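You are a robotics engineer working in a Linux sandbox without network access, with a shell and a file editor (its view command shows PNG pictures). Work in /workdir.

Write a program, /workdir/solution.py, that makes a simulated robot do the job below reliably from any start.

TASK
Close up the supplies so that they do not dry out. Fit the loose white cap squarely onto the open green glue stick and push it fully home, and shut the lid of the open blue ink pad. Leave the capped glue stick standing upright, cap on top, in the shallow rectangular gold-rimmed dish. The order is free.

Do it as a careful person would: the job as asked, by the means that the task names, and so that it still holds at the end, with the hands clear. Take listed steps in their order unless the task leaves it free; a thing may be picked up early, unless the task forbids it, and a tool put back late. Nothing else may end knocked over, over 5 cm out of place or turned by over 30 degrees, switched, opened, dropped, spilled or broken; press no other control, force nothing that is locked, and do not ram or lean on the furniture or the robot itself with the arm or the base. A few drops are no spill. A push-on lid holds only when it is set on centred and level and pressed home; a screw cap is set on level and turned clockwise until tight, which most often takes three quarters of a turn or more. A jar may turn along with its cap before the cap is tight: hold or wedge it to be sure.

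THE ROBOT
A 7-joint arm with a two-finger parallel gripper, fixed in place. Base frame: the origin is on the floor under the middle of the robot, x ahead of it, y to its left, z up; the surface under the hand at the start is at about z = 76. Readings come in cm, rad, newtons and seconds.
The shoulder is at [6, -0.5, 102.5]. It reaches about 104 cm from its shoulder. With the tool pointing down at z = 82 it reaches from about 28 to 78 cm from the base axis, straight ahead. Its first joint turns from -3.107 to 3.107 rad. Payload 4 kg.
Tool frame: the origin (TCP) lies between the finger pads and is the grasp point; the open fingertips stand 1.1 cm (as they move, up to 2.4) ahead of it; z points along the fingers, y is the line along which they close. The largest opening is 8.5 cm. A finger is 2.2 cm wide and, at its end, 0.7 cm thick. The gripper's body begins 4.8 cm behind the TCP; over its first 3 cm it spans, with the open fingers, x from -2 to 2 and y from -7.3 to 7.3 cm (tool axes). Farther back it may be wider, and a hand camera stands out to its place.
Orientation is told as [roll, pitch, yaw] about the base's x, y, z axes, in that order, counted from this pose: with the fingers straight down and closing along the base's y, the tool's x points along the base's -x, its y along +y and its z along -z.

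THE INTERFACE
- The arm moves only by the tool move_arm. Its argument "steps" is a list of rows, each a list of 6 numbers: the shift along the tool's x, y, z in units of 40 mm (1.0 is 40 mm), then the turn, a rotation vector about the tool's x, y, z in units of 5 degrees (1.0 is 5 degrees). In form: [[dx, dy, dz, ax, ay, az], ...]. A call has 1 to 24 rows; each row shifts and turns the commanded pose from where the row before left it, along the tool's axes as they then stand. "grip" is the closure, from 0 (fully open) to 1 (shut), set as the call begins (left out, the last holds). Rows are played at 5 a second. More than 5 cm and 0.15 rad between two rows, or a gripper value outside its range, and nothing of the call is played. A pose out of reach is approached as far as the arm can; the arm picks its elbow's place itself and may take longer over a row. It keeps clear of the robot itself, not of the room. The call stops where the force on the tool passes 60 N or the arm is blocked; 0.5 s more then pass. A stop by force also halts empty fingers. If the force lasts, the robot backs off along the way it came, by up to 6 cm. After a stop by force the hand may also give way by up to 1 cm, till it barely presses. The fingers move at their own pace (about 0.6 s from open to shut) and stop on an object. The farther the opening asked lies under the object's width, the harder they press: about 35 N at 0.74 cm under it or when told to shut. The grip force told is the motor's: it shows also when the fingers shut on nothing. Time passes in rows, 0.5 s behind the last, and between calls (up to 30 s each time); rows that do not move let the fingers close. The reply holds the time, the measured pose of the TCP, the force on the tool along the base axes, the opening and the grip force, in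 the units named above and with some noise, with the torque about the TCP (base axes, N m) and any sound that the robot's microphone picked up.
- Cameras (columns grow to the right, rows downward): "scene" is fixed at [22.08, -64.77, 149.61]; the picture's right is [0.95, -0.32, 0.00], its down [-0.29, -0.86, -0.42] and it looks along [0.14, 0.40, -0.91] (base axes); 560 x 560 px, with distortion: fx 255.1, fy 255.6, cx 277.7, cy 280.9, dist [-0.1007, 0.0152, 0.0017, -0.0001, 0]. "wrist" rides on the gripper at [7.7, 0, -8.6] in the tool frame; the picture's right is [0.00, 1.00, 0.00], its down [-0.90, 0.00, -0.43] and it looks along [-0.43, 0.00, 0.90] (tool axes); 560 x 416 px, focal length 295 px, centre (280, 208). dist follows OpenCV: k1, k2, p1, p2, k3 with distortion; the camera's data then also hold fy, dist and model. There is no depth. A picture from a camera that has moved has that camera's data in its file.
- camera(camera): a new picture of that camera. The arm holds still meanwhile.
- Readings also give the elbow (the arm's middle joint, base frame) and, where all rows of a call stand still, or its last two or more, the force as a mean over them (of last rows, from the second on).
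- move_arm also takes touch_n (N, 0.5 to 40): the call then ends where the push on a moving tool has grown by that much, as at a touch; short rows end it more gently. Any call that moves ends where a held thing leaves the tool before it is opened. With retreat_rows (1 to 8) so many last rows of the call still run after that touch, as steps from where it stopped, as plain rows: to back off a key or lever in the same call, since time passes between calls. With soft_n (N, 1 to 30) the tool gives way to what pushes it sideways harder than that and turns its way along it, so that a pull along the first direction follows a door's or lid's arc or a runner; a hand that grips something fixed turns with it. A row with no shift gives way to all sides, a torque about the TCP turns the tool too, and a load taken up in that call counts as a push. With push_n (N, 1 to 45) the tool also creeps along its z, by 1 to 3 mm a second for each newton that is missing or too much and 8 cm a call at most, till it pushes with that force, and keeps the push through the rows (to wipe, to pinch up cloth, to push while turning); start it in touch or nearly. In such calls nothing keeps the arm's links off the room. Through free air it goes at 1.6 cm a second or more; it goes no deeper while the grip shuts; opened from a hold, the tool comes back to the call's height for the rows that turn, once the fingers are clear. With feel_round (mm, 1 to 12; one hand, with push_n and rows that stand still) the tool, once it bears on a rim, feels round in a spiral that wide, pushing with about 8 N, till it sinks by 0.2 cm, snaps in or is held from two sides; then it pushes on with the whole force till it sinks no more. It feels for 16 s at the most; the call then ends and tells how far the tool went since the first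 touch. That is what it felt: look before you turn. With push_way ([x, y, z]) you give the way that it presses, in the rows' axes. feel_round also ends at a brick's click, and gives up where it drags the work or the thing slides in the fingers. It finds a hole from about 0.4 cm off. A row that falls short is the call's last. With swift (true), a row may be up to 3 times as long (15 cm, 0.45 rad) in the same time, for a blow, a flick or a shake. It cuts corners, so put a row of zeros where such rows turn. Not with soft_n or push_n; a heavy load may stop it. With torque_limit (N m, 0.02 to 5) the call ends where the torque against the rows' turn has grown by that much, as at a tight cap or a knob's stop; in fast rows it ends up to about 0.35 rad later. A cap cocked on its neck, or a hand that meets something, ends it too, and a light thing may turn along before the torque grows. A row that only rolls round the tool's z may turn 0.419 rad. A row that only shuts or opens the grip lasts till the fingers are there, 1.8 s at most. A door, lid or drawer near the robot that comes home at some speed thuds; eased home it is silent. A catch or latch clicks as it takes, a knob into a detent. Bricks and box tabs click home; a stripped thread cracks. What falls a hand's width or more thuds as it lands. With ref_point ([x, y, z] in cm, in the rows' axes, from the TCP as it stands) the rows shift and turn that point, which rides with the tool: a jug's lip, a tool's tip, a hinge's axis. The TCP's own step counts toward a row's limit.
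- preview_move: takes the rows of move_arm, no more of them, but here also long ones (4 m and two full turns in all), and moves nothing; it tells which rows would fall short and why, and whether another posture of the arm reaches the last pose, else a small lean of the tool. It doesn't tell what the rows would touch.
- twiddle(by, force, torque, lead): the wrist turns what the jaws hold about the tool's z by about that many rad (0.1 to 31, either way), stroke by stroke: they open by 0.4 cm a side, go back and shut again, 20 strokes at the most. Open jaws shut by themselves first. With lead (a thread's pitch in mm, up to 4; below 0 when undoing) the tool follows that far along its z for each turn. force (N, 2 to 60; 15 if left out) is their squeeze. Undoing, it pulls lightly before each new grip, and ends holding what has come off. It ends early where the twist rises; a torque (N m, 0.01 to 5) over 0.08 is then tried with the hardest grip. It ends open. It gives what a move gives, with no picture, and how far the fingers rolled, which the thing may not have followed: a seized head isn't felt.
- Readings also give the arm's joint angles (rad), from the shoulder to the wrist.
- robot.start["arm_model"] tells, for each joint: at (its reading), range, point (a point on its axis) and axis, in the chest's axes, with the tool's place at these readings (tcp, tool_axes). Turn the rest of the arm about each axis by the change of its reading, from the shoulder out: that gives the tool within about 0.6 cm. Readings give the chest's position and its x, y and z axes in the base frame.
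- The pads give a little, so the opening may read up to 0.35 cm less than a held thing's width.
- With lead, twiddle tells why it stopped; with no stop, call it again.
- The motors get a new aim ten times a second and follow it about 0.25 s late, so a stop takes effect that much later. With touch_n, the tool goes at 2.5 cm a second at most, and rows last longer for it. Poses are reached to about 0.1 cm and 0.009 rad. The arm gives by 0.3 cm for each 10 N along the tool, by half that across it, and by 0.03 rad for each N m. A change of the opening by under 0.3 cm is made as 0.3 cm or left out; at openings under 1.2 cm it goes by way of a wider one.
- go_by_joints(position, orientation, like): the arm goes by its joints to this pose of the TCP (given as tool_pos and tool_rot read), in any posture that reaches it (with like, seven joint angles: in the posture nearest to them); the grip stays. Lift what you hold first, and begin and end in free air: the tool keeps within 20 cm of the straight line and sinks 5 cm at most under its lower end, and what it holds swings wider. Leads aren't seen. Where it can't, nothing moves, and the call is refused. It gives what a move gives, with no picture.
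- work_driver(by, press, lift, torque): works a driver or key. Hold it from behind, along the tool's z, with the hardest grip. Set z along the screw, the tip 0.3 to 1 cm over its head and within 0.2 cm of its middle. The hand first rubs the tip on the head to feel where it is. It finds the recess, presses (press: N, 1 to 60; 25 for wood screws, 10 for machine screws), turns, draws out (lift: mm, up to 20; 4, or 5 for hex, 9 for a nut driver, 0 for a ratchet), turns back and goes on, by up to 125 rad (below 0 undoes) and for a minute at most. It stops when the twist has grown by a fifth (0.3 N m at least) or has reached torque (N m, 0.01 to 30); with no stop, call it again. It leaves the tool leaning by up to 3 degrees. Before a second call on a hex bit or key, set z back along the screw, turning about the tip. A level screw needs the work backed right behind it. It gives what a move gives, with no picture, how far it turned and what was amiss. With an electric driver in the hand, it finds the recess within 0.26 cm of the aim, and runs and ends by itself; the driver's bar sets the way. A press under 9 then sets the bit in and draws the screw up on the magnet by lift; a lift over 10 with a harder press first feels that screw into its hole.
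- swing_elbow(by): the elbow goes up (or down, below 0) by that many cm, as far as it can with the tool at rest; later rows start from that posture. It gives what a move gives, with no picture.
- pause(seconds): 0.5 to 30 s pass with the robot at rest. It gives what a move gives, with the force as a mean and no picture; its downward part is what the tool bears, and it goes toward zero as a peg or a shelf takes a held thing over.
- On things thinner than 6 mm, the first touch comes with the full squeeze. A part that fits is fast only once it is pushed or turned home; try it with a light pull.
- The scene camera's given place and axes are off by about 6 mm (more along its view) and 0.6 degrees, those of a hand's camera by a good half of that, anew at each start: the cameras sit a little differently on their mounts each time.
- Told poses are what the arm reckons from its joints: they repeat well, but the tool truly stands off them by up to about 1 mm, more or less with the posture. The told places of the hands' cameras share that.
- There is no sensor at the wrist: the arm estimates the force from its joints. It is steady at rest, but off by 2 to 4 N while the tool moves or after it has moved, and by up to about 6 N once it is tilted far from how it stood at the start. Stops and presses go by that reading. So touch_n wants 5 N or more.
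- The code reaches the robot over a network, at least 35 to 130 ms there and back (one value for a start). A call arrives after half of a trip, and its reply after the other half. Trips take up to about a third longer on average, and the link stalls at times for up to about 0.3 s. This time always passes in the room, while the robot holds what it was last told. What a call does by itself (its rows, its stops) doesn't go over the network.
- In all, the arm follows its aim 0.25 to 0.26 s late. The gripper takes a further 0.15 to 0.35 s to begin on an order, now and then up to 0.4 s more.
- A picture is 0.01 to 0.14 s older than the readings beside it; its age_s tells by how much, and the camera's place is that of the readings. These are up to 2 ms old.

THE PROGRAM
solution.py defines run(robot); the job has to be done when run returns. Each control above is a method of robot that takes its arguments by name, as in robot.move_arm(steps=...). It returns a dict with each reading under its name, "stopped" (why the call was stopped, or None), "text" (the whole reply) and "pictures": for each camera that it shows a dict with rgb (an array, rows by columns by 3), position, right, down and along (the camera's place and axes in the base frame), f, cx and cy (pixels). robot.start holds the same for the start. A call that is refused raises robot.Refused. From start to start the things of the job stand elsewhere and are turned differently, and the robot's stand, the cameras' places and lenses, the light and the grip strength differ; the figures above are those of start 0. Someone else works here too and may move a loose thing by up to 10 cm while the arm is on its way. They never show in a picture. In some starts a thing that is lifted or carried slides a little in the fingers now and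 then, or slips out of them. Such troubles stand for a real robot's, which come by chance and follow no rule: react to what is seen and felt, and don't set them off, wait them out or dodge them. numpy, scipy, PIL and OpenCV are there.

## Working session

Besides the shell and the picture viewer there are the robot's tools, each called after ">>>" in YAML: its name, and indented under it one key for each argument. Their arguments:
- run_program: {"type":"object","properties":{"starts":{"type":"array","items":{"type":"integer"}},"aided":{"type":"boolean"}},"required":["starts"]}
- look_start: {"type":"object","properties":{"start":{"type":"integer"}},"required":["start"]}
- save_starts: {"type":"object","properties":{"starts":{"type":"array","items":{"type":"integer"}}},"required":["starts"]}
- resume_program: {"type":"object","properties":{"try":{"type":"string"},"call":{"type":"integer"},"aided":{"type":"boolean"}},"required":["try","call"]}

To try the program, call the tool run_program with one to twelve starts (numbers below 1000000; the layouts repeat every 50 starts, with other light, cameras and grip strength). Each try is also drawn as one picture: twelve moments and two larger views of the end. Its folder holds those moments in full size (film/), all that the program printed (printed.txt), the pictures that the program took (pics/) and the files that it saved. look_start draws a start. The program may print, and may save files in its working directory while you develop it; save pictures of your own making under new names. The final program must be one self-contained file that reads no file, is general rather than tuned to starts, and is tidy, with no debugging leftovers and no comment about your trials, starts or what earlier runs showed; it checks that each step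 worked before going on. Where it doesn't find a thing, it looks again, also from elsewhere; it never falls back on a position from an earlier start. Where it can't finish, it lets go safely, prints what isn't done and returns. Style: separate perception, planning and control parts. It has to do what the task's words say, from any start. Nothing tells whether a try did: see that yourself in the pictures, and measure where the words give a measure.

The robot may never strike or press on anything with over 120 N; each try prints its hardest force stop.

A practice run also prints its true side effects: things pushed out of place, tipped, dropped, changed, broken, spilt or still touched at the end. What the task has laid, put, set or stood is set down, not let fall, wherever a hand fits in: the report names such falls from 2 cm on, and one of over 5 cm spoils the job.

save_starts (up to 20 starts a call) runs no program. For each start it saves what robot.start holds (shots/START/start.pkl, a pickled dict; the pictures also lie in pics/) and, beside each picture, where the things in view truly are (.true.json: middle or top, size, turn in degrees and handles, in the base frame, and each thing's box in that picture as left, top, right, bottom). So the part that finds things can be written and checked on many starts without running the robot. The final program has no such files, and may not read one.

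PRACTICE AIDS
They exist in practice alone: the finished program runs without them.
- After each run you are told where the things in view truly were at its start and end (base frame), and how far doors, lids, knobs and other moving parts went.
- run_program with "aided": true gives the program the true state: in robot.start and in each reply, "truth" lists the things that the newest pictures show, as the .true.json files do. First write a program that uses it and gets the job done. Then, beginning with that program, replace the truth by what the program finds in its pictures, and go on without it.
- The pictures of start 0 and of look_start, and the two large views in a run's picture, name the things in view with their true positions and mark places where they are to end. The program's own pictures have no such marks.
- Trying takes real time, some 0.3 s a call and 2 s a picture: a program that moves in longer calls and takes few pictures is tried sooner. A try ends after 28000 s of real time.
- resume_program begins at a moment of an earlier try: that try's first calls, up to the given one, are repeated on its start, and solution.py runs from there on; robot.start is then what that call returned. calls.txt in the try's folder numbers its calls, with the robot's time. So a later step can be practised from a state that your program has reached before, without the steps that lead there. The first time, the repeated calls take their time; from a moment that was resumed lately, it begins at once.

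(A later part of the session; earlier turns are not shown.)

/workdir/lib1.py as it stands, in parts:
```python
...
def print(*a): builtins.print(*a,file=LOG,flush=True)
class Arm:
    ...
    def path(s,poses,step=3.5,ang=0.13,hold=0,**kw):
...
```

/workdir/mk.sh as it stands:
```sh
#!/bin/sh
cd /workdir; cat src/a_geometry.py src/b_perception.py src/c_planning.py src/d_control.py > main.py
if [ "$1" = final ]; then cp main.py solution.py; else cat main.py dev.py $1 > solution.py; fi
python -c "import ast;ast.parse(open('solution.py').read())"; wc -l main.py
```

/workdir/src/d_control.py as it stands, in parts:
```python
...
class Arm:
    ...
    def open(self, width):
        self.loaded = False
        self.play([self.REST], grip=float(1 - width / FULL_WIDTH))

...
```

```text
truly, at the end (base frame, cm): glue stick middle [33.9, -86.8, 80.8], turned 105.0 degrees; blue ink pad lid middle [68.8, -37.4, 77.6], turned to -0.0 degrees (shut 0.0, open 150.0); gold-rimmed dish middle [35.2, -85.9, 77.1], turned 135.0 degrees; ball-tipped scoring stylus middle [22.0, -72.9, 76.4], turned 23.0 degrees; glue stick cap middle [33.9, -86.8, 84.6], turned 110.0 degrees; pencil middle [33.9, -59.4, 76.4], turned -137.0 degrees; camper card middle [40.4, -75.2, 76.6], its own corners [[46.7, -74.7, 76.5], [41.7, -69.0, 76.7], [34.0, -75.7, 76.5], [39.0, -81.4, 76.4]], 100% lying open; card with little trees middle [40.2, -76.1, 76.5], its own corners [[46.5, -75.2, 76.4], [41.2, -69.8, 76.6], [33.9, -76.9, 76.3], [39.2, -82.4, 76.3]], 100% lying open; peach striped card middle [41.0, -76.6, 76.3], its own corners [[47.3, -75.6, 76.3], [41.8, -70.3, 76.6], [34.7, -77.5, 76.3], [40.1, -82.9, 76.3]], 100% lying open; gold diamond charm middle [35.8, -82.7, 76.8], turned 160.0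 degrees; width stop middle [41.8, -80.4, 78.0], slid to 0.0 (shut 0.0, open 9.0); black offcut middle [46.9, -69.0, 76.6], its own corners [[52.3, -67.5, 76.4], [43.8, -64.3, 76.3], [41.4, -70.4, 76.5], [50.0, -73.7, 76.5]], 100% lying open; gold aeroplane middle [38.0, -86.2, 76.8], turned 157.0 degrees; gold button middle [46.8, -59.0, 76.8], turned -106.0 degrees; clear charm box middle [50.0, -59.1, 77.6], turned 123.0 degrees; gold button middle [50.0, -59.4, 76.8], turned -123.0 degrees
truly, parts that move: blue ink pad lid turns from 0 (shut) to 150 (open) degrees: 110.1 at the start, 0 to 110.1 on the way, -0 at the end; red ink pad lid turns from 0 (shut) to 150 (open) degrees: -0 at the start, -0 to -0 on the way, -0 at the end; width stop slides from 0 (shut) to 90 (open) mm: 0 at the start, 0 to 0 on the way, 0 at the end
Done.

start 207: the program ran to its end; ended at 221 s after 108 calls; force stops 0; side effects: none; picture: runs/030_start207/film.png
truly, at the start (base frame, cm): glue stick middle [40.3, 6.4, 80.1], turned 109.0 degrees; blue ink pad lid middle [75.0, 16.3, 80.5], turned to 110.1 degrees (shut 0.0, open 150.0); gold-rimmed dish middle [85.7, -35.8, 77.1], turned 180.0 degrees; glue stick cap middle [61.0, 18.0, 77.3], turned -180.0 degrees
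truly, at the end (base frame, cm): glue stick middle [85.5, -37.7, 80.8], turned 89.0 degrees; blue ink pad lid middle [75.0, 22.2, 77.6], turned to -0.0 degrees (shut 0.0, open 150.0); gold-rimmed dish middle [85.7, -35.8, 77.1], turned 180.0 degrees; ball-tipped scoring stylus middle [67.1, -36.0, 76.4], turned 68.0 degrees; glue stick cap middle [85.5, -37.7, 84.6], turned 152.0 degrees; pencil middle [66.0, -18.0, 76.4], turned -92.0 degrees; camper card middle [81.7, -24.6, 76.6], its own corners [[85.8, -19.8, 76.5], [78.2, -19.3, 76.7], [77.6, -29.5, 76.5], [85.1, -30.0, 76.4]], 100% lying open; card with little trees middle [82.2, -25.4, 76.5], its own corners [[86.1, -20.3, 76.4], [78.5, -20.2, 76.6], [78.4, -30.4, 76.3], [86.0, -30.5, 76.3]], 100% lying open; peach striped card middle [83.1, -25.2, 76.3], its own corners [[86.8, -20.0, 76.3], [79.3, -20.1, 76.6], [79.4, -30.3, 76.3], [87.0, -30.2, 76.3]], 100% lying open; gold diamond charm middle [83.8, -33.1, 76.8], turned -155.0 degrees; width stop middle [86.4, -27.3, 78.0], slid to 0.0 (shut 0.0, open 9.0); hello stamp middle [55.0, -18.0, 77.5], turned -176.0 degrees; black offcut middle [81.9, -15.6, 76.6], its own corners [[84.7, -10.7, 76.4], [76.4, -14.5, 76.3], [79.1, -20.5, 76.5], [87.5, -16.7, 76.5]], 100% lying open; gold aeroplane middle [87.8, -34.1, 76.8], turned -158.0 degrees; bead cup middle [68.0, -53.0, 79.3], turned -180.0 degrees; clear charm box middle [77.2, -6.5, 77.6], turned 168.0 degrees
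truly, parts that move: blue ink pad lid turns from 0 (shut) to 150 (open) degrees: 110.1 at the start, -0 to 110.1 on the way, -0 at the end; red ink pad lid turns from 0 (shut) to 150 (open) degrees: -0 at the start, -0 to -0 on the way, -0 at the end; spray cleaner trigger turns from 0 (shut) to 20 (open) degrees: -0 at the start, -0 to -0 on the way, -0 at the end; daylight lamp switch rocker turns from -7 (shut) to 7 (open) degrees: 7 at the start, 7 to 7 on the way, 7 at the end; top left embellishment cabinet drawer slides from 0 (shut) to 125 (open) mm: 0 at the start, 0 to 0 on the way, 0 at the end; middle left embellishment cabinet drawer slides from 0 (shut) to 125 (open) mm: 0 at the start, 0 to 0 on the way, 0 at the end; bottom left embellishment cabinet drawer slides from 0 (shut) to 125 (open) mm: 0 at the start, 0 to 0 on the way, 0 at the end; trimmer rail turns from 0 (shut) to 100 (open) degrees: -0 at the start, -0 to -0 on the way, -0 at the end
Done.

start 208: the program ran to its end; ended at 229 s after 110 calls; force stops 0; side effects: none; picture: runs/030_start208/film.png
truly, at the start (base frame, cm): glue stick middle [53.1, 9.7, 80.1], turned 112.0 degrees; blue ink pad lid middle [75.0, 16.3, 80.5], turned to 110.1 degrees (shut 0.0, open 150.0); gold-rimmed dish middle [85.7, -35.9, 77.1], turned 180.0 degrees; red ink pad lid middle [39.0, -29.9, 77.6], turned to -0.0 degrees (shut 0.0, open 150.0); red ink pad middle [39.0, -30.0, 76.7], turned 180.0 degrees; memories stamp middle [45.0, -18.0, 77.5], turned 175.0 degrees; hello stamp middle [55.0, -18.0, 77.5], turned -176.0 degrees; spray cleaner trigger middle [28.5, -54.3, 98.5], turned to -0.0 degrees (shut 0.0, open 20.0); daylight lamp switch rocker middle [36.0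, -61.0, 106.3], turned to 7.0 degrees (shut -7.0, open 7.0); crepe glue eraser middle [33.0, -15.0, 76.5], turned -168.0 degrees; spray cleaner middle [32.0, -53.0, 89.5], turned 20.0 degrees; ball-tipped scoring stylus middle [67.1, -36.0, 76.4], turned 68.0 degrees; white chipboard tag middle [44.0, -6.0, 76.1], turned 171.0 degrees; pencil middle [66.0, -18.0, 76.4], turned -92.0 degrees; felt wiping block middle [45.0, -54.0, 77.4], turned -172.0 degrees; small white bowl middle [57.0, -52.0, 78.1], turned 180.0 degrees
truly, at the end (base frame, cm): glue stick middle [85.4, -37.4, 80.8], turned 90.0 degrees; blue ink pad lid middle [75.0, 22.1, 77.6], turned to -0.0 degrees (shut 0.0, open 150.0); gold-rimmed dish middle [85.7, -35.9, 77.1], turned 180.0 degrees; ball-tipped scoring stylus middle [67.1, -36.0, 76.4], turned 68.0 degrees; glue stick cap middle [85.4, -37.4, 84.6], turned 152.0 degrees; pencil middle [66.0, -18.0, 76.4], turned -92.0 degrees; camper card middle [81.7, -24.7, 76.6], its own corners [[85.8, -19.8, 76.5], [78.2, -19.3, 76.7], [77.6, -29.5, 76.5], [85.1, -30.0, 76.4]], 100% lying open; card with little trees middle [82.2, -25.4, 76.5], its own corners [[86.1, -20.3, 76.4], [78.5, -20.3, 76.6], [78.4, -30.4, 76.3], [86.0, -30.5, 76.3]], 100% lying open; peach striped card middle [83.1, -25.2, 76.3], its own corners [[86.8, -20.0, 76.3], [79.3, -20.1, 76.6], [79.4, -30.3, 76.3], [86.9, -30.2, 76.3]], 100% lying open; gold diamond charm middle [83.8, -33.2, 76.8], turned -155.0 degrees; width stop middle [86.4, -27.3, 78.0], slid to 0.0 (shut 0.0, open 9.0); hello stamp middle [55.0, -18.0, 77.5], turned -176.0 degrees; black offcut middle [81.9, -15.6, 76.6], its own corners [[84.7, -10.7, 76.4], [76.4, -14.5, 76.3], [79.1, -20.5, 76.5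], [87.4, -16.8, 76.5]], 100% lying open; gold aeroplane middle [87.8, -34.1, 76.8], turned -158.0 degrees; gold button middle [74.8, -8.7, 76.8], turned -61.0 degrees; clear charm box middle [77.2, -6.5, 77.6], turned 168.0 degrees
truly, parts that move: blue ink pad lid turns from 0 (shut) to 150 (open) degrees: 110.1 at the start, -0 to 110.1 on the way, -0 at the end; red ink pad lid turns from 0 (shut) to 150 (open) degrees: -0 at the start, -0 to -0 on the way, -0 at the end; spray cleaner trigger turns from 0 (shut) to 20 (open) degrees: -0 at the start, -0 to -0 on the way, -0 at the end; daylight lamp switch rocker turns from -7 (shut) to 7 (open) degrees: 7 at the start, 7 to 7 on the way, 7 at the end; middle left embellishment cabinet drawer slides from 0 (shut) to 125 (open) mm: 0 at the start, 0 to 0 on the way, 0 at the end; bottom left embellishment cabinet drawer slides from 0 (shut) to 125 (open) mm: 0 at the start, 0 to 0 on the way, 0 at the end; top middle embellishment cabinet drawer slides from 0 (shut) to 125 (open) mm: 0 at the start, 0 to 0 on the way, 0 at the end; middle middle embellishment cabinet drawer slides from 0 (shut) to 125 (open) mm: 0 at the start, 0 to 0 on the way, 0 at the end
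Done.

start 209: the program ran to its end; ended at 229 s after 110 calls; force stops 0; side effects: none; picture: runs/030_start209/film.png
truly, at the start (base frame, cm): glue stick middle [50.0, 35.4, 80.1], turned -122.0 degrees; blue ink pad lid middle [75.0, 16.3, 80.5], turned to 110.1 degrees (shut 0.0, open 150.0); gold-rimmed dish middle [85.7, -35.9, 77.1], turned 180.0 degrees; memories stamp middle [45.0, -18.0, 77.5], turned 175.0 degrees; red ink pad lid middle [39.0, -29.9, 77.6], turned to -0.0 degrees (shut 0.0, open 150.0); red ink pad middle [39.0, -30.0, 76.7], turned 180.0 degrees; crepe glue eraser middle [33.0, -15.0, 76.5], turned -168.0 degrees; hello stamp middle [55.0, -18.0, 77.5], turned -176.0 degrees; white chipboard tag middle [44.0, -6.0, 76.1], turned 171.0 degrees; spray cleaner trigger middle [28.5, -54.3, 98.5], turned to -0.0 degrees (shut 0.0, open 20.0); brown chipboard tag middle [54.0, -6.0, 76.1], turned -173.0 degrees; daylight lamp switch rocker middle [36.0, -61.0, 106.3], turned to 7.0 degrees (shut -7.0, open 7.0); spray cleaner middle [32.0, -53.0, 89.5], turned 20.0 degrees; pencil middle [66.0, -18.0, 76.4], turned -92.0 degrees; wooden wheel middle [14.3, -51.1, 99.0], turned 180.0 degrees; top left embellishment cabinet drawer middle [12.6, -53.9, 108.5], slid to 0.0 (shut 0.0, open 12.5)
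truly, at the end (base frame, cm): glue stick middle [85.4, -37.7, 80.8], turned 175.0 degrees; blue ink pad lid middle [75.1, 22.1, 77.6], turned to -0.0 degrees (shut 0.0, open 150.0); gold-rimmed dish middle [85.7, -35.9, 77.1], turned 180.0 degrees; ball-tipped scoring stylus middle [67.1, -36.0, 76.4], turned 68.0 degrees; glue stick cap middle [85.4, -37.7, 84.6], turned 137.0 degrees; pencil middle [66.0, -18.0, 76.4], turned -92.0 degrees; camper card middle [81.7, -24.7, 76.6], its own corners [[85.8, -19.8, 76.5], [78.2, -19.3, 76.7], [77.6, -29.5, 76.5], [85.1, -30.0, 76.4]], 100% lying open; card with little trees middle [82.2, -25.4, 76.5], its own corners [[86.1, -20.3, 76.4], [78.5, -20.3, 76.6], [78.4, -30.4, 76.3], [86.0, -30.5, 76.3]], 100% lying open; peach striped card middle [83.1, -25.2, 76.3], its own corners [[86.8, -20.0, 76.3], [79.3, -20.1, 76.6], [79.4, -30.3, 76.3], [86.9, -30.2, 76.3]], 100% lying open; gold diamond charm middle [83.8, -33.2, 76.8], turned -155.0 degrees; width stop middle [86.4, -27.3, 78.0], slid to 0.0 (shut 0.0, open 9.0); hello stamp middle [55.0, -18.0, 77.5], turned -176.0 degrees; black offcut middle [81.9, -15.6, 76.6], its own corners [[84.7, -10.7, 76.4], [76.4, -14.5, 76.3], [79.1, -20.5, 76.5], [87.4, -16.8, 76.5]], 100% lying open; gold aeroplane middle [87.8, -34.1, 76.8], turned -158.0 degrees; gold button middle [74.8, -8.7, 76.8], turned -61.0 degrees; bead cup middle [68.0, -53.0, 79.3], turned 180.0 degrees
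truly, parts that move: blue ink pad lid turns from 0 (shut) to 150 (open) degrees: 110.1 at the start, -0 to 110.1 on the way, -0 at the end; red ink pad lid turns from 0 (shut) to 150 (open) degrees: -0 at the start, -0 to -0 on the way, -0 at the end; spray cleaner trigger turns from 0 (shut) to 20 (open) degrees: -0 at the start, -0 to -0 on the way, -0 at the end; daylight lamp switch rocker turns from -7 (shut) to 7 (open) degrees: 7 at the start, 7 to 7 on the way, 7 at the end; top left embellishment cabinet drawer slides from 0 (shut) to 125 (open) mm: 0 at the start, 0 to 0 on the way, 0 at the end; middle left embellishment cabinet drawer slides from 0 (shut) to 125 (open) mm: 0 at the start, 0 to 0 on the way, 0 at the end; bottom left embellishment cabinet drawer slides from 0 (shut) to 125 (open) mm: 0 at the start, 0 to 0 on the way, 0 at the end; top middle embellishment cabinet drawer slides from 0 (shut) to 125 (open) mm: 0 at the start, 0 to 0 on the way, 0 at the end
Done.

start 210: the program ran to its end; ended at 228 s after 112 calls; force stops 0; side effects: none; picture: runs/030_start210/film.png
truly, at the start (base frame, cm): glue stick middle [30.7, 13.8, 80.1], turned -8.0 degrees; blue ink pad lid middle [75.0, 16.3, 80.5], turned to 110.1 degrees (shut 0.0, open 150.0); gold-rimmed dish middle [85.7, -35.8, 77.1], turned 180.0 degrees; glue stick cap middle [61.0, 18.0, 77.3], turned -180.0 degrees
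truly, at the end (base frame, cm): glue stick middle [85.7, -37.7, 80.8], turned -47.0 degrees; blue ink pad lid middle [75.1, 22.2, 77.6], turned to -0.0 degrees (shut 0.0, open 150.0); gold-rimmed dish middle [85.7, -35.8, 77.1], turned 180.0 degrees; ball-tipped scoring stylus middle [67.1, -36.0, 76.4], turned 68.0 degrees; glue stick cap middle [85.7, -37.7, 84.6], turned 152.0 degrees; pencil middle [66.0, -18.0, 76.4], turned -92.0 degrees; camper card middle [81.7, -24.6, 76.6], its own corners [[85.8, -19.8, 76.5], [78.2, -19.3, 76.7], [77.6, -29.5, 76.5], [85.1, -30.0, 76.4]], 100% lying open; card with little trees middle [82.2, -25.4, 76.5], its own corners [[86.1, -20.3, 76.4], [78.5, -20.2, 76.6], [78.4, -30.4, 76.3], [86.0, -30.5, 76.3]], 100% lying open; peach striped card middle [83.1, -25.2, 76.3], its own corners [[86.8, -20.0, 76.3], [79.3, -20.1, 76.6], [79.4, -30.3, 76.3], [87.0, -30.2, 76.3]], 100% lying open; gold diamond charm middle [83.8, -33.1, 76.8], turned -155.0 degrees; width stop middle [86.4, -27.3, 78.0], slid to 0.0 (shut 0.0, open 9.0); hello stamp middle [55.0, -18.0, 77.5], turned -176.0 degrees; black offcut middle [81.9, -15.6, 76.6], its own corners [[84.7, -10.7, 76.4], [76.4, -14.5, 76.3], [79.1, -20.5, 76.5], [87.5, -16.7, 76.5]], 100% lying open; gold aeroplane middle [87.8, -34.1, 76.8], turned -158.0 degrees; gold button middle [74.8, -8.6, 76.8], turned -61.0 degrees; bead cup middle [68.0, -53.0, 79.3], turned -180.0 degrees
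truly, parts that move: blue ink pad lid turns from 0 (shut) to 150 (open) degrees: 110.1 at the start, -0 to 110.1 on the way, -0 at the end; red ink pad lid turns from 0 (shut) to 150 (open) degrees: -0 at the start, -0 to -0 on the way, -0 at the end; daylight lamp switch rocker turns from -7 (shut) to 7 (open) degrees: 7 at the start, 7 to 7 on the way, 7 at the end; spray cleaner trigger turns from 0 (shut) to 20 (open) degrees: -0 at the start, -0 to -0 on the way, -0 at the end; bottom left embellishment cabinet drawer slides from 0 (shut) to 125 (open) mm: 0 at the start, 0 to 0 on the way, 0 at the end; trimmer rail turns from 0 (shut) to 100 (open) degrees: -0 at the start, -0 to -0 on the way, -0 at the end; width stop slides from 0 (shut) to 90 (open) mm: 0 at the start, 0 to 0 on the way, 0 at the end
Done.

start 211: the program ran to its end; ended at 211 s after 109 calls; force stops 0; side effects: none; picture: runs/030_start211/film.png
truly, at the start (base frame, cm): glue stick middle [48.6, -22.9, 80.1], turned -179.0 degrees; blue ink pad lid middle [61.0, -45.1, 80.5], turned to 110.1 degrees (shut 0.0, open 150.0); gold-rimmed dish middle [29.8, -92.4, 77.1], turned 140.0 degrees; white chipboard tag middle [23.3, -38.9, 76.1], turned 126.0 degrees; brown chipboard tag middle [30.4, -46.0, 76.1], turned 142.0 degrees; glue stick cap middle [52.3, -33.9, 77.3], turned 135.0 degrees; red marker cap middle [40.7, -50.6, 76.8], turned 121.0 degrees; red marker middle [45.2, -47.9, 76.8], turned 121.0 degrees; memories stamp middle [15.6, -48.1, 77.5], turned 130.0 degrees; hello stamp middle [22.6, -55.2, 77.5], turned 139.0 degrees; crepe glue eraser middle [9.2, -37.5, 76.5], turned 147.0 degrees; gold button middle [48.3, -59.3, 76.8], turned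 169.0 degrees; pencil middle [30.4, -62.9, 76.4], turned -137.0 degrees; gold button middle [48.5, -60.5, 77.1], turned -72.0 degrees; gold button middle [43.2, -62.5, 76.8], turned -106.0 degrees; gold button middle [47.5, -61.2, 76.8], turned -157.0 degrees
truly, at the end (base frame, cm): glue stick middle [28.5, -93.5, 80.8], turned 132.0 degrees; blue ink pad lid middle [65.2, -40.9, 77.6], turned to -0.0 degrees (shut 0.0, open 150.0); gold-rimmed dish middle [29.8, -92.4, 77.1], turned 140.0 degrees; ball-tipped scoring stylus middle [18.4, -76.4, 76.4], turned 23.0 degrees; glue stick cap middle [28.5, -93.5, 84.6], turned 95.0 degrees; camper card middle [36.8, -78.7, 76.6], its own corners [[43.2, -78.2, 76.5], [38.1, -72.5, 76.7], [30.5, -79.2, 76.5], [35.5, -84.9, 76.4]], 100% lying open; card with little trees middle [36.7, -79.6, 76.5], its own corners [[43.0, -78.8, 76.4], [37.7, -73.4, 76.6], [30.4, -80.5, 76.3], [35.7, -85.9, 76.3]], 100% lying open; peach striped card middle [37.4, -80.1, 76.3], its own corners [[43.7, -79.1, 76.3], [38.3, -73.8, 76.6], [31.2, -81.1, 76.3], [36.6, -86.4, 76.3]], 100% lying open; width stop middle [38.3, -83.9, 78.0], slid to 0.0 (shut 0.0, open 9.0); gold diamond charm middle [30.1, -89.1, 76.8], turned 165.0 degrees; pencil middle [30.4, -62.9, 76.4], turned -137.0 degrees; gold aeroplane middle [32.5, -92.4, 76.8], turned 162.0 degrees; black offcut middle [43.3, -72.5, 76.6], its own corners [[48.8, -71.0, 76.4], [40.2, -67.8, 76.3], [37.9, -74.0, 76.5], [46.5, -77.2, 76.5]], 100% lying open; hello stamp middle [22.6, -55.2, 77.5], turned 139.0 degrees; bead cup middle [7.1, -89.1, 79.3], turned 135.0 degrees; clear charm box middle [46.4, -62.7, 77.6], turned 123.0 degrees
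truly, parts that move: blue ink pad lid turns from 0 (shut) to 150 (open) degrees: 110.1 at the start, -0 to 110.1 on the way, -0 at the end; trimmer rail turns from 0 (shut) to 100 (open) degrees: -0 at the start, -0 to -0 on the way, -0 at the end; width stop slides from 0 (shut) to 90 (open) mm: 0 at the start, 0 to 0 on the way, 0 at the end
Done.
```

View /workdir/runs/030_start204/film.png

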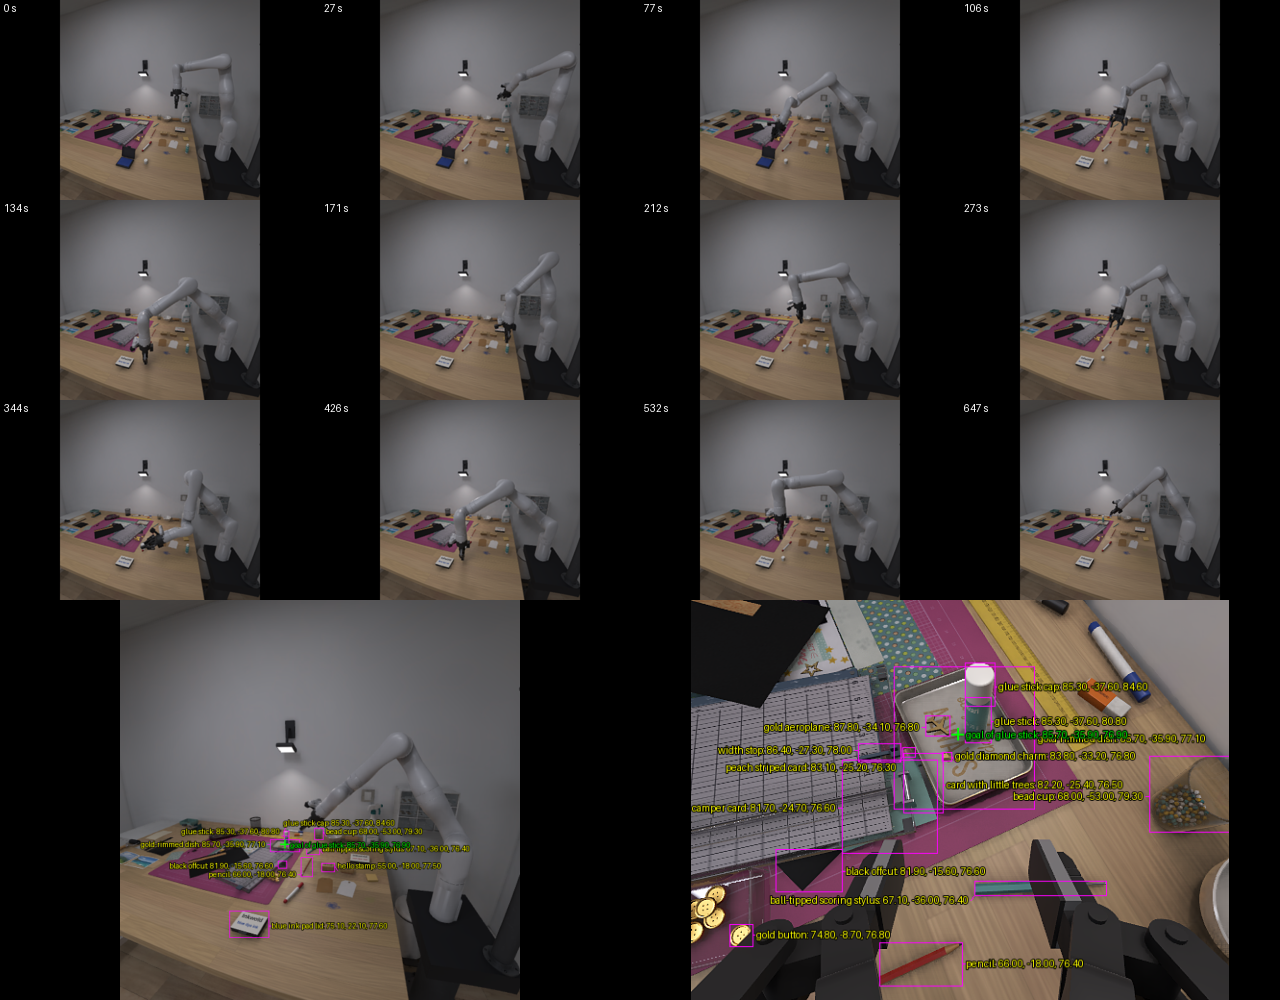

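View /workdir/runs/030_start211/film.png

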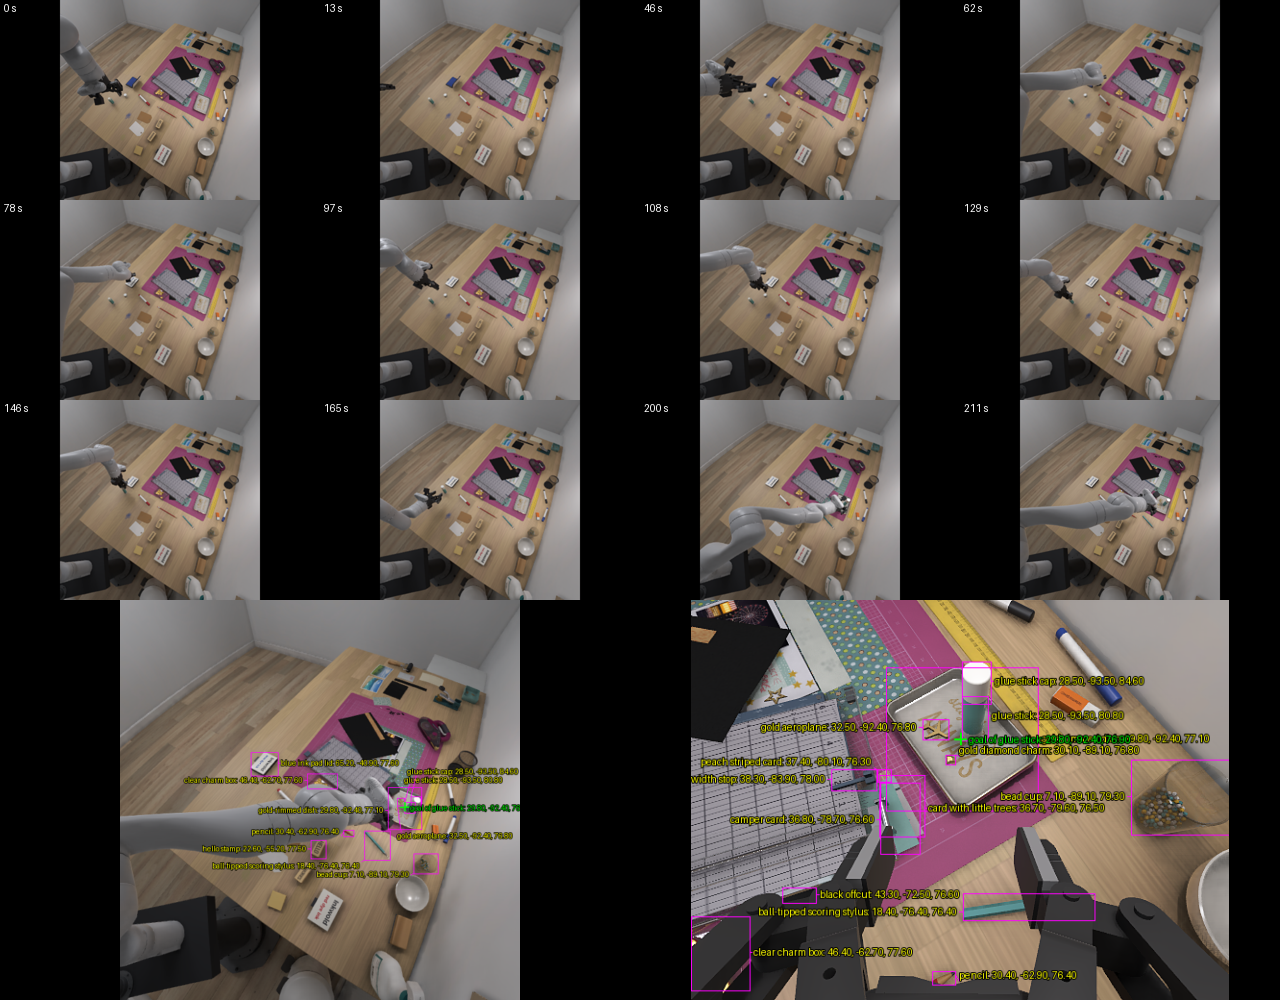

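```bash
cd /workdir; ls runs/030_start204 runs/030_start204/pics | head -30; wc -l runs/030_start204/calls.txt; head -5 runs/030_start204/calls.txt; cp solution.py good_030.py
```

```text
runs/030_start204:
calls.txt
film
film.png
pics
printed.txt
solution.py

runs/030_start204/pics:
000_scene.json
000_scene.png
000_wrist.json
000_wrist.png
006_wrist.json
006_wrist.png
010_wrist.json
010_wrist.png
013_wrist.json
013_wrist.png
018_wrist.json
018_wrist.png
023_wrist.json
023_wrist.png
031_wrist.json
031_wrist.png
042_wrist.json
042_wrist.png
046_wrist.json
046_wrist.png
050_wrist.json
338 runs/030_start204/calls.txt
1 8.5 s go_by_joints
2 9.5 s move_arm
3 9.6 s preview_move
4 10.7 s move_arm
5 10.8 s camera
```

```bash
cd /workdir; ls runs/030_start204/pics/*wrist.png | wc -l; python - <<'EOF'
import glob,cv2,numpy as np,os
fs=sorted(glob.glob('runs/030_start204/pics/*_wrist.png'))
t={int(l.split()[0]):l.split()[1] for l in open('runs/030_start204/calls.txt')}
ims=[]
for f in fs[9:]:
    im=cv2.resize(cv2.imread(f)[:,70:490],(210,208),interpolation=cv2.INTER_AREA)
    n=int(os.path.basename(f)[:3]); cv2.putText(im,str(n),(3,14),0,.5,(0,255,255),1); ims.append(im)
while len(ims)%9: ims.append(np.zeros_like(ims[0]))
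S=np.vstack([np.hstack(ims[i:i+9]) for i in range(0,len(ims),9)]); cv2.imwrite('v/s204.png',S[:208*6]); print(S.shape)
EOF
```

```text
79
(1664, 1890, 3)
```

View /workdir/v/s204.png

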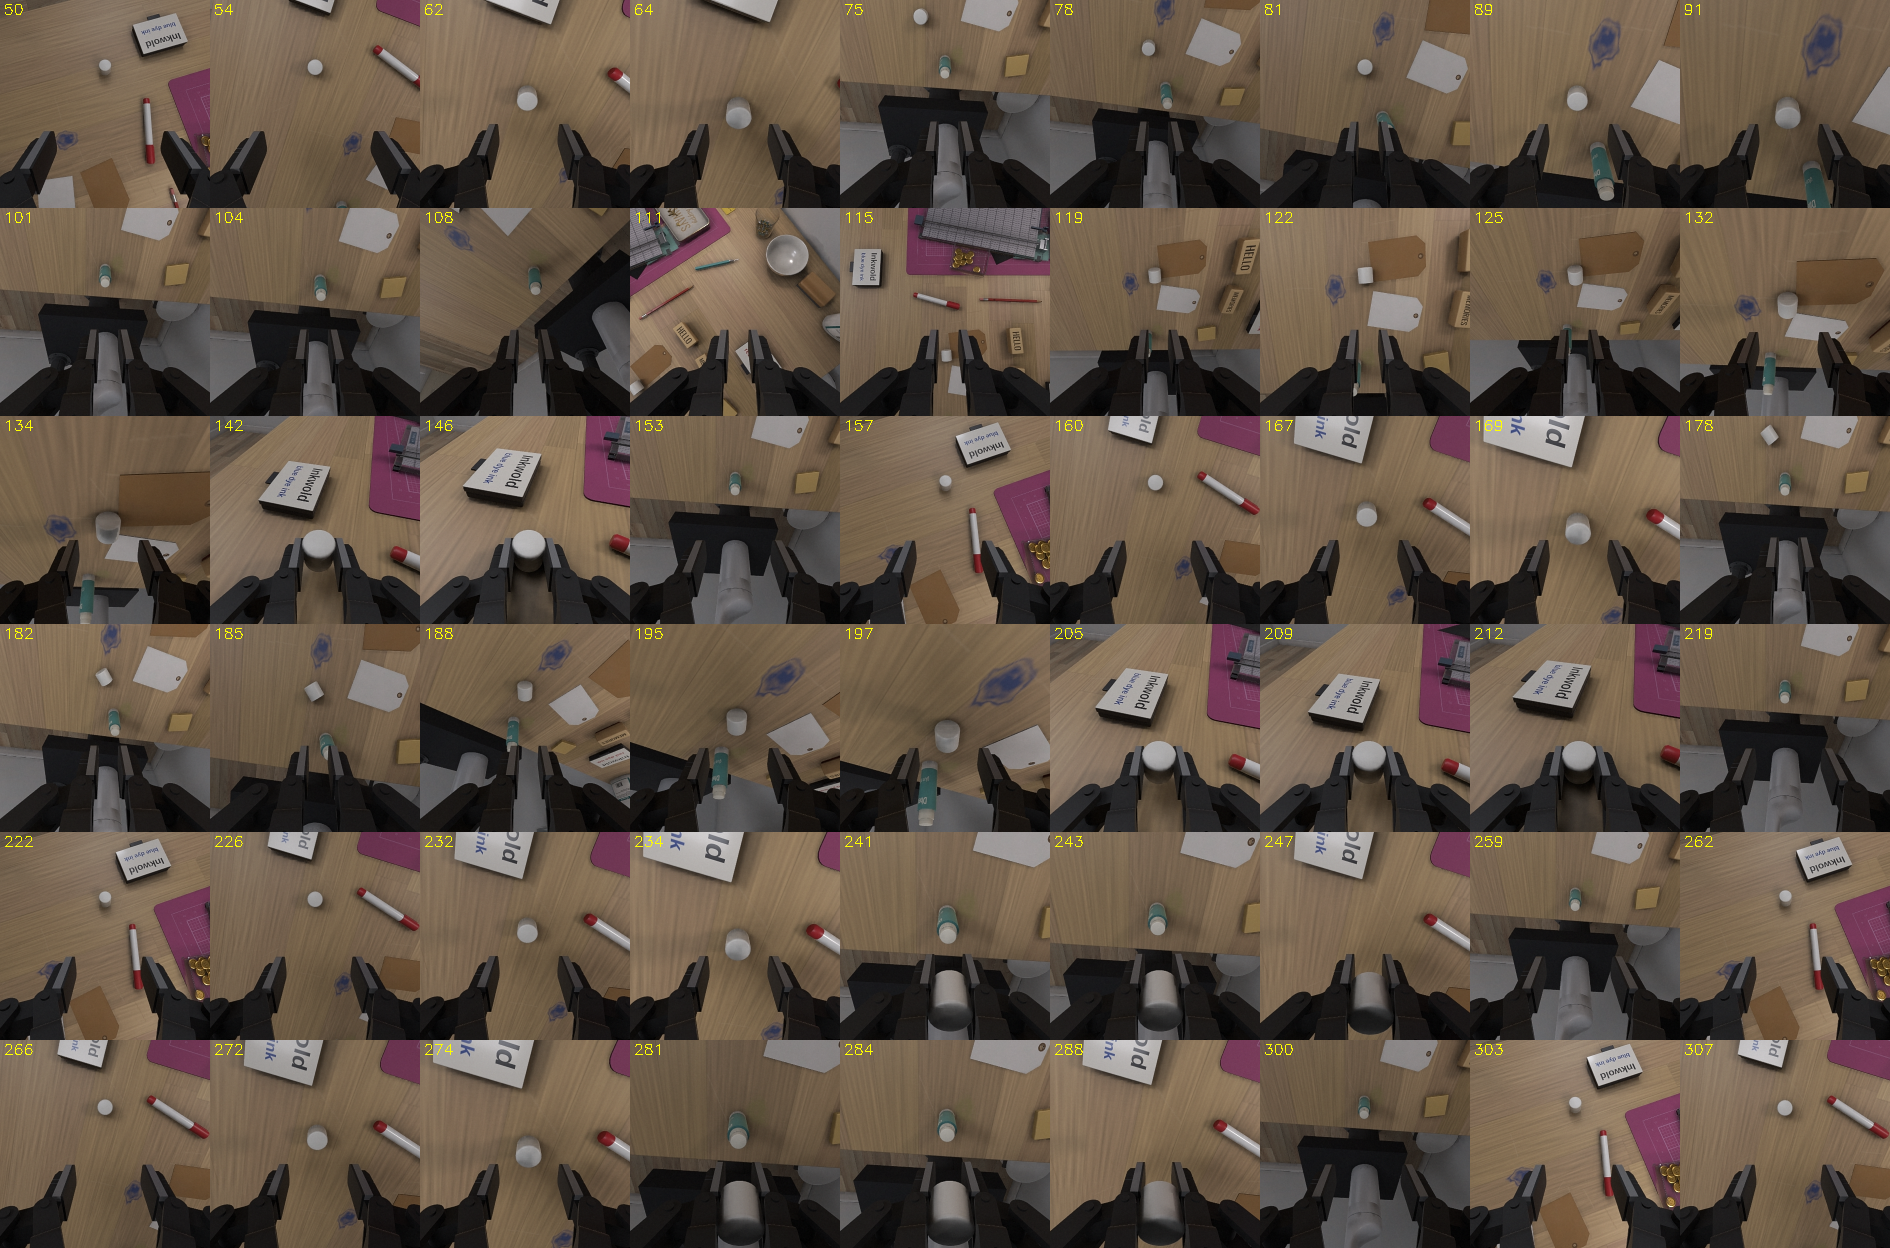

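```bash
cd /workdir; ls runs/030_start204/pics/*wrist.png | tail -16 | xargs -n1 basename | tr '\n' ' '; python - <<'EOF'
import glob,cv2,numpy as np,os
fs=sorted(glob.glob('runs/030_start204/pics/*_wrist.png'))
ns=[int(os.path.basename(f)[:3]) for f in fs]
sel=[241,243,281,284]+[n for n in ns if n>312][:6]
ims=[]
for n in sel:
    im=cv2.imread('runs/030_start204/pics/%03d_wrist.png'%n)[130:416,200:370]
    im=cv2.resize(im,None,fx=1.1,fy=1.1); im=cv2.convertScaleAbs(im,alpha=1.5); cv2.putText(im,str(n),(3,14),0,.5,(0,255,255),1); ims.append(im)
cv2.imwrite('v/s204b.png',np.hstack(ims))
EOF
```

```text
314_wrist.png 316_wrist.png 322_wrist.png 324_wrist.png 326_wrist.png 333_wrist.png 337_wrist.png 340_wrist.png 346_wrist.png 353_wrist.png 355_wrist.png 362_wrist.png 367_wrist.png 370_wrist.png 376_wrist.png 380_wrist.png 
```

View /workdir/v/s204b.png

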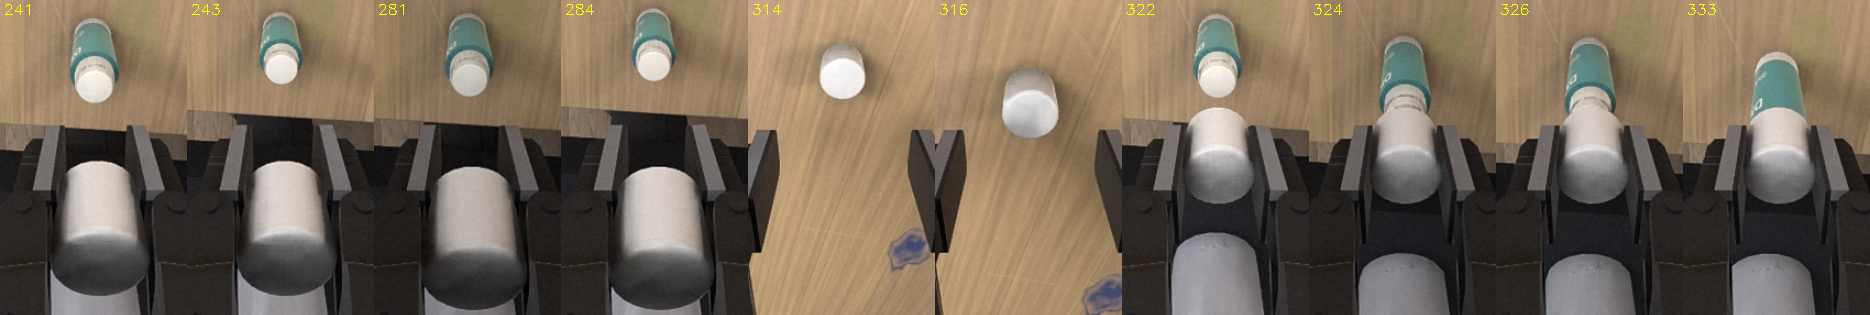

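```bash
cd /workdir; sed -n '56,68p;84,92p;148,160p;208,218p;240,250p;276,286p' runs/030_start204/calls.txt | awk '{printf "%s:%s:%s ", $1,$2,substr($4,1,4)} END{print ""}'; ./mk.sh
```

```text
56:139.7:prev 57:142.0:move 58:142.1:came 59:143.0:prev 60:144.7:move 61:144.8:came 62:146.9:prev 63:149.1:move 64:149.1:came 65:151.6:move 66:153.2:go_b 67:154.2:move 68:155.6:move 84:177.4:came 85:179.6:prev 86:183.0:move 87:183.1:came 88:185.2:prev 89:189.0:move 90:189.1:came 91:199.2:prev 92:202.6:move 148:305.0:prev 149:307.4:move 150:307.4:came 151:308.4:prev 152:310.4:move 153:310.4:came 154:313.3:prev 155:315.5:move 156:315.5:came 157:317.1:prev 158:320.1:move 159:320.1:came 160:321.7:move 208:411.2:move 209:411.3:came 210:412.3:prev 211:416.4:move 212:420.3:move 213:420.3:came 214:425.8:move 215:427.8:move 216:429.0:move 217:430.1:move 218:431.3:move 240:471.9:move 241:472.8:move 242:473.0:prev 243:478.2:move 244:478.2:came 245:481.6:move 246:482.8:move 247:482.9:came 248:483.7:prev 249:487.9:move 250:491.7:move 276:540.0:move 277:540.1:came 278:542.8:move 279:544.7:move 280:545.6:move 281:545.8:prev 282:550.9:move 283:551.0:came 284:553.7:move 285:553.8:came 286:556.6:move 
1624 main.py
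```

>>> run_program:
  starts: [204]
  aided: true

```text
start 204: the program ran to its end; ended at 685 s after 340 calls; force stops 0; side effects: none; picture: runs/031_start204/film.png
truly, at the start (base frame, cm): glue stick middle [32.8, 2.1, 80.1], turned 17.0 degrees; blue ink pad lid middle [75.0, 16.3, 80.5], turned to 110.1 degrees (shut 0.0, open 150.0); gold-rimmed dish middle [85.7, -35.9, 77.1], turned 180.0 degrees; memories stamp middle [45.0, -18.0, 77.5], turned 175.0 degrees; hello stamp middle [55.0, -18.0, 77.5], turned -176.0 degrees; white chipboard tag middle [44.0, -6.0, 76.1], turned 171.0 degrees; crepe glue eraser middle [33.0, -15.0, 76.5], turned -168.0 degrees; red ink pad lid middle [39.0, -29.9, 77.6], turned to -0.0 degrees (shut 0.0, open 150.0); brown chipboard tag middle [54.0, -6.0, 76.1], turned -173.0 degrees; red ink pad middle [39.0, -30.0, 76.7], turned 180.0 degrees; pencil middle [66.0, -18.0, 76.4], turned -92.0 degrees; red marker cap middle [64.5, -2.0, 76.8], turned 166.0 degrees; red marker middle [65.9, 3.1, 76.8], turned 166.0 degrees
truly, at the end (base frame, cm): glue stick middle [85.3, -37.6, 80.8], turned -13.0 degrees; blue ink pad lid middle [75.1, 22.1, 77.6], turned to -0.0 degrees (shut 0.0, open 150.0); gold-rimmed dish middle [85.7, -35.9, 77.1], turned 180.0 degrees; ball-tipped scoring stylus middle [67.1, -36.0, 76.4], turned 68.0 degrees; glue stick cap middle [85.3, -37.6, 84.6], turned -98.0 degrees; pencil middle [66.0, -18.0, 76.4], turned -92.0 degrees; camper card middle [81.7, -24.7, 76.6], its own corners [[85.8, -19.8, 76.5], [78.2, -19.3, 76.7], [77.6, -29.5, 76.5], [85.1, -30.0, 76.4]], 100% lying open; card with little trees middle [82.2, -25.4, 76.5], its own corners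 [[86.1, -20.3, 76.4], [78.5, -20.3, 76.6], [78.4, -30.4, 76.3], [86.0, -30.5, 76.3]], 100% lying open; peach striped card middle [83.1, -25.2, 76.3], its own corners [[86.8, -20.0, 76.3], [79.3, -20.1, 76.6], [79.4, -30.3, 76.3], [86.9, -30.2, 76.3]], 100% lying open; gold diamond charm middle [83.8, -33.2, 76.8], turned -155.0 degrees; width stop middle [86.4, -27.3, 78.0], slid to 0.0 (shut 0.0, open 9.0); hello stamp middle [55.0, -18.0, 77.5], turned -176.0 degrees; black offcut middle [81.9, -15.6, 76.6], its own corners [[84.7, -10.7, 76.4], [76.4, -14.5, 76.3], [79.1, -20.5, 76.5], [87.4, -16.8, 76.5]], 100% lying open; gold aeroplane middle [87.8, -34.1, 76.8], turned -158.0 degrees; gold button middle [74.8, -8.7, 76.8], turned -61.0 degrees; bead cup middle [68.0, -53.0, 79.3], turned 180.0 degrees
truly, parts that move: blue ink pad lid turns from 0 (shut) to 150 (open) degrees: 110.1 at the start, -0 to 110.1 on the way, -0 at the end; red ink pad lid turns from 0 (shut) to 150 (open) degrees: -0 at the start, -0 to -0 on the way, -0 at the end; daylight lamp switch rocker turns from -7 (shut) to 7 (open) degrees: 7 at the start, 7 to 7 on the way, 7 at the end; top left embellishment cabinet drawer slides from 0 (shut) to 125 (open) mm: 0 at the start, 0 to 0 on the way, 0 at the end; middle left embellishment cabinet drawer slides from 0 (shut) to 125 (open) mm: 0 at the start, 0 to 0 on the way, 0 at the end; bottom left embellishment cabinet drawer slides from 0 (shut) to 125 (open) mm: 0 at the start, 0 to 0 on the way, 0 at the end; top middle embellishment cabinet drawer slides from 0 (shut) to 125 (open) mm: 0 at the start, 0 to 0 on the way, 0 at the end; middle middle embellishment cabinet drawer slides from 0 (shut) to 125 (open) mm: 0 at the start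, 0 to 0 on the way, 0 at the end
Setback: what was held has slipped out.
Setback: what was held has slipped out.
Setback: what was held has slipped out.
Setback: what was held has slipped out.
Setback: what was held has slipped out.
Done.
t=685 calls=340 pics=73 cpu=123
```

```bash
cd /workdir; grep -n -B7 "raised Setback('what" runs/031_start204/log.txt | grep -v "^--" | grep -E "#|hover" | sed -E 's/ q \[[^]]*\]//; s/  */ /g' | cut -c1-190 | head -48; grep "note cap" runs/031_start204/log.txt | sed 's/.*TRUE//' | uniq
```

```text
66- #50 move n=7 {'touch_n': 8.0} [60.98, 18.03, 78.83] F [1.1, 1.6, 0.3] w 5.08 0.1 t 131.9 
67- #51 move n=1 {'grip': 0.8} [60.98, 18.03, 78.84] F [1.2, 1.6, 0.3] w 2.64 21.0 t 133.2 
68- #52 move n=2 [60.98, 18.03, 78.84] F [1.1, 1.6, 0.3] w 2.64 21.6 t 134.2 
69-> hover_over_stick
70- #54 move n=22 [37.46, 5.15, 89.41] F [-0.1, 0.4, 0.5] w 1.68 0.1 t 138.2 stopped in row 17: the held thing left the tool; the command thud {'stopped in row 17': 'the held thing left the 
71- #55 move n=3 [37.46, 5.16, 89.4] F [-0.1, 0.5, 0.6] w 1.68 0.1 t 139.3 
72:< hover_over_stick raised Setback('what was held has slipped out')
148- #110 move n=1 {'grip': 0.8} [64.23, 16.38, 78.76] F [0.9, 1.6, 0.8] w 2.64 22.2 t 252.6 
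149- #111 move n=2 [64.24, 16.38, 78.76] F [0.9, 1.6, 0.7] w 2.64 22.4 t 253.5 
151- #113 move n=24 [62.93, 17.26, 88.95] F [-0.4, -1.6, -1.7] w 2.64 22.6 t 259.6 
152- #114 move n=5 [62.56, 17.55, 88.93] F [0.8, 0.0, -0.5] w 2.64 22.3 t 261.3 
153- #115 move n=11 {'touch_n': 12.0} [62.61, 17.55, 84.34] F [0.6, 0.7, 0.7] w 1.64 0.0 t 263.6 stopped in row 5: the held thing left the tool; the commande {'stopped in row 5': 'the held t
154- #116 move n=3 [62.62, 17.55, 84.34] F [0.5, 0.7, 0.5] w 1.64 0.1 t 264.8 
189- #140 move n=6 {'touch_n': 8.0} [48.99, 25.47, 78.83] F [-0.2, -1.0, 0.7] w 5.16 0.0 t 319.0 
190- #141 move n=1 {'grip': 0.8} [48.99, 25.47, 78.83] F [-0.2, -0.9, 0.7] w 2.64 22.6 t 320.2 
191- #142 move n=2 [48.99, 25.47, 78.83] F [-0.2, -1.0, 0.8] w 2.64 22.5 t 321.2 
193- #144 move n=24 [62.47, 15.6, 89.16] F [0.4, -0.5, 0.3] w 2.64 23.0 t 327.4 
194- #145 move n=11 {'touch_n': 12.0} [62.44, 15.59, 81.82] F [0.3, -1.7, 1.5] w 1.64 0.0 t 330.8 stopped in row 8: the held thing left the tool; the commande {'stopped in row 8': 'the held 
195- #146 move n=3 [62.44, 15.59, 81.81] F [0.3, -1.5, 1.4] w 1.64 0.1 t 332.0 
317- #236 move n=7 {'touch_n': 8.0} [64.04, 17.99, 78.95] F [0.4, 0.3, 0.6] w 5.08 0.1 t 516.6 
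318- #237 move n=1 {'grip': 0.8} [64.05, 18.0, 78.96] F [0.4, 0.2, 0.7] w 2.64 22.6 t 517.7 
319- #238 move n=2 [64.04, 18.0, 78.95] F [0.4, 0.1, 0.7] w 2.64 22.3 t 518.7 
320-> hover_over_stick
321- #240 move n=23 [50.46, 11.38, 89.47] F [-1.5, 0.1, 0.2] w 1.68 0.1 t 521.6 stopped in row 12: the held thing left the tool; the command thud {'stopped in row 12': 'the held thing left t
322- #241 move n=3 [50.49, 11.4, 89.48] F [-1.2, 0.4, 0.6] w 1.68 0.1 t 522.8 
323:< hover_over_stick raised Setback('what was held has slipped out')
352- #259 move n=7 {'touch_n': 8.0} [54.31, 13.35, 78.95] F [0.7, -0.9, 0.0] w 5.04 0.1 t 550.6 
353- #260 move n=1 {'grip': 0.8} [54.35, 13.38, 78.91] F [0.2, -0.3, -0.7] w 2.64 21.9 t 552.0 
354- #261 move n=2 [54.35, 13.38, 78.91] F [0.3, -0.3, -0.7] w 2.64 22.8 t 552.9 
355-> hover_over_stick
356- #263 move n=19 [38.93, 5.59, 89.5] F [0.1, 0.0, 0.0] w 1.68 0.1 t 556.1 stopped in row 13: the held thing left the tool; the command {'stopped in row 13': 'the held thing left the tool;
357- #264 move n=3 [38.93, 5.59, 89.51] F [0.3, -0.1, 0.8] w 1.68 0.0 t 557.2 
358:< hover_over_stick raised Setback('what was held has slipped out')
 [61.0, 18.0, 77.3] tilt 0
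 [39.8, 11.6, 77.3] tilt 180
 [64.4, 15.8, 77.3] tilt 89
 [48.4, 25.7, 77.3] tilt 89
 [67.8, 17.0, 77.3] tilt 180
 [63.9, 16.1, 77.3] tilt 89
 [64.1, 18.0, 77.3] tilt 0
 [54.4, 13.3, 77.3] tilt 0
 [41.4, 8.5, 77.3] tilt 0
```

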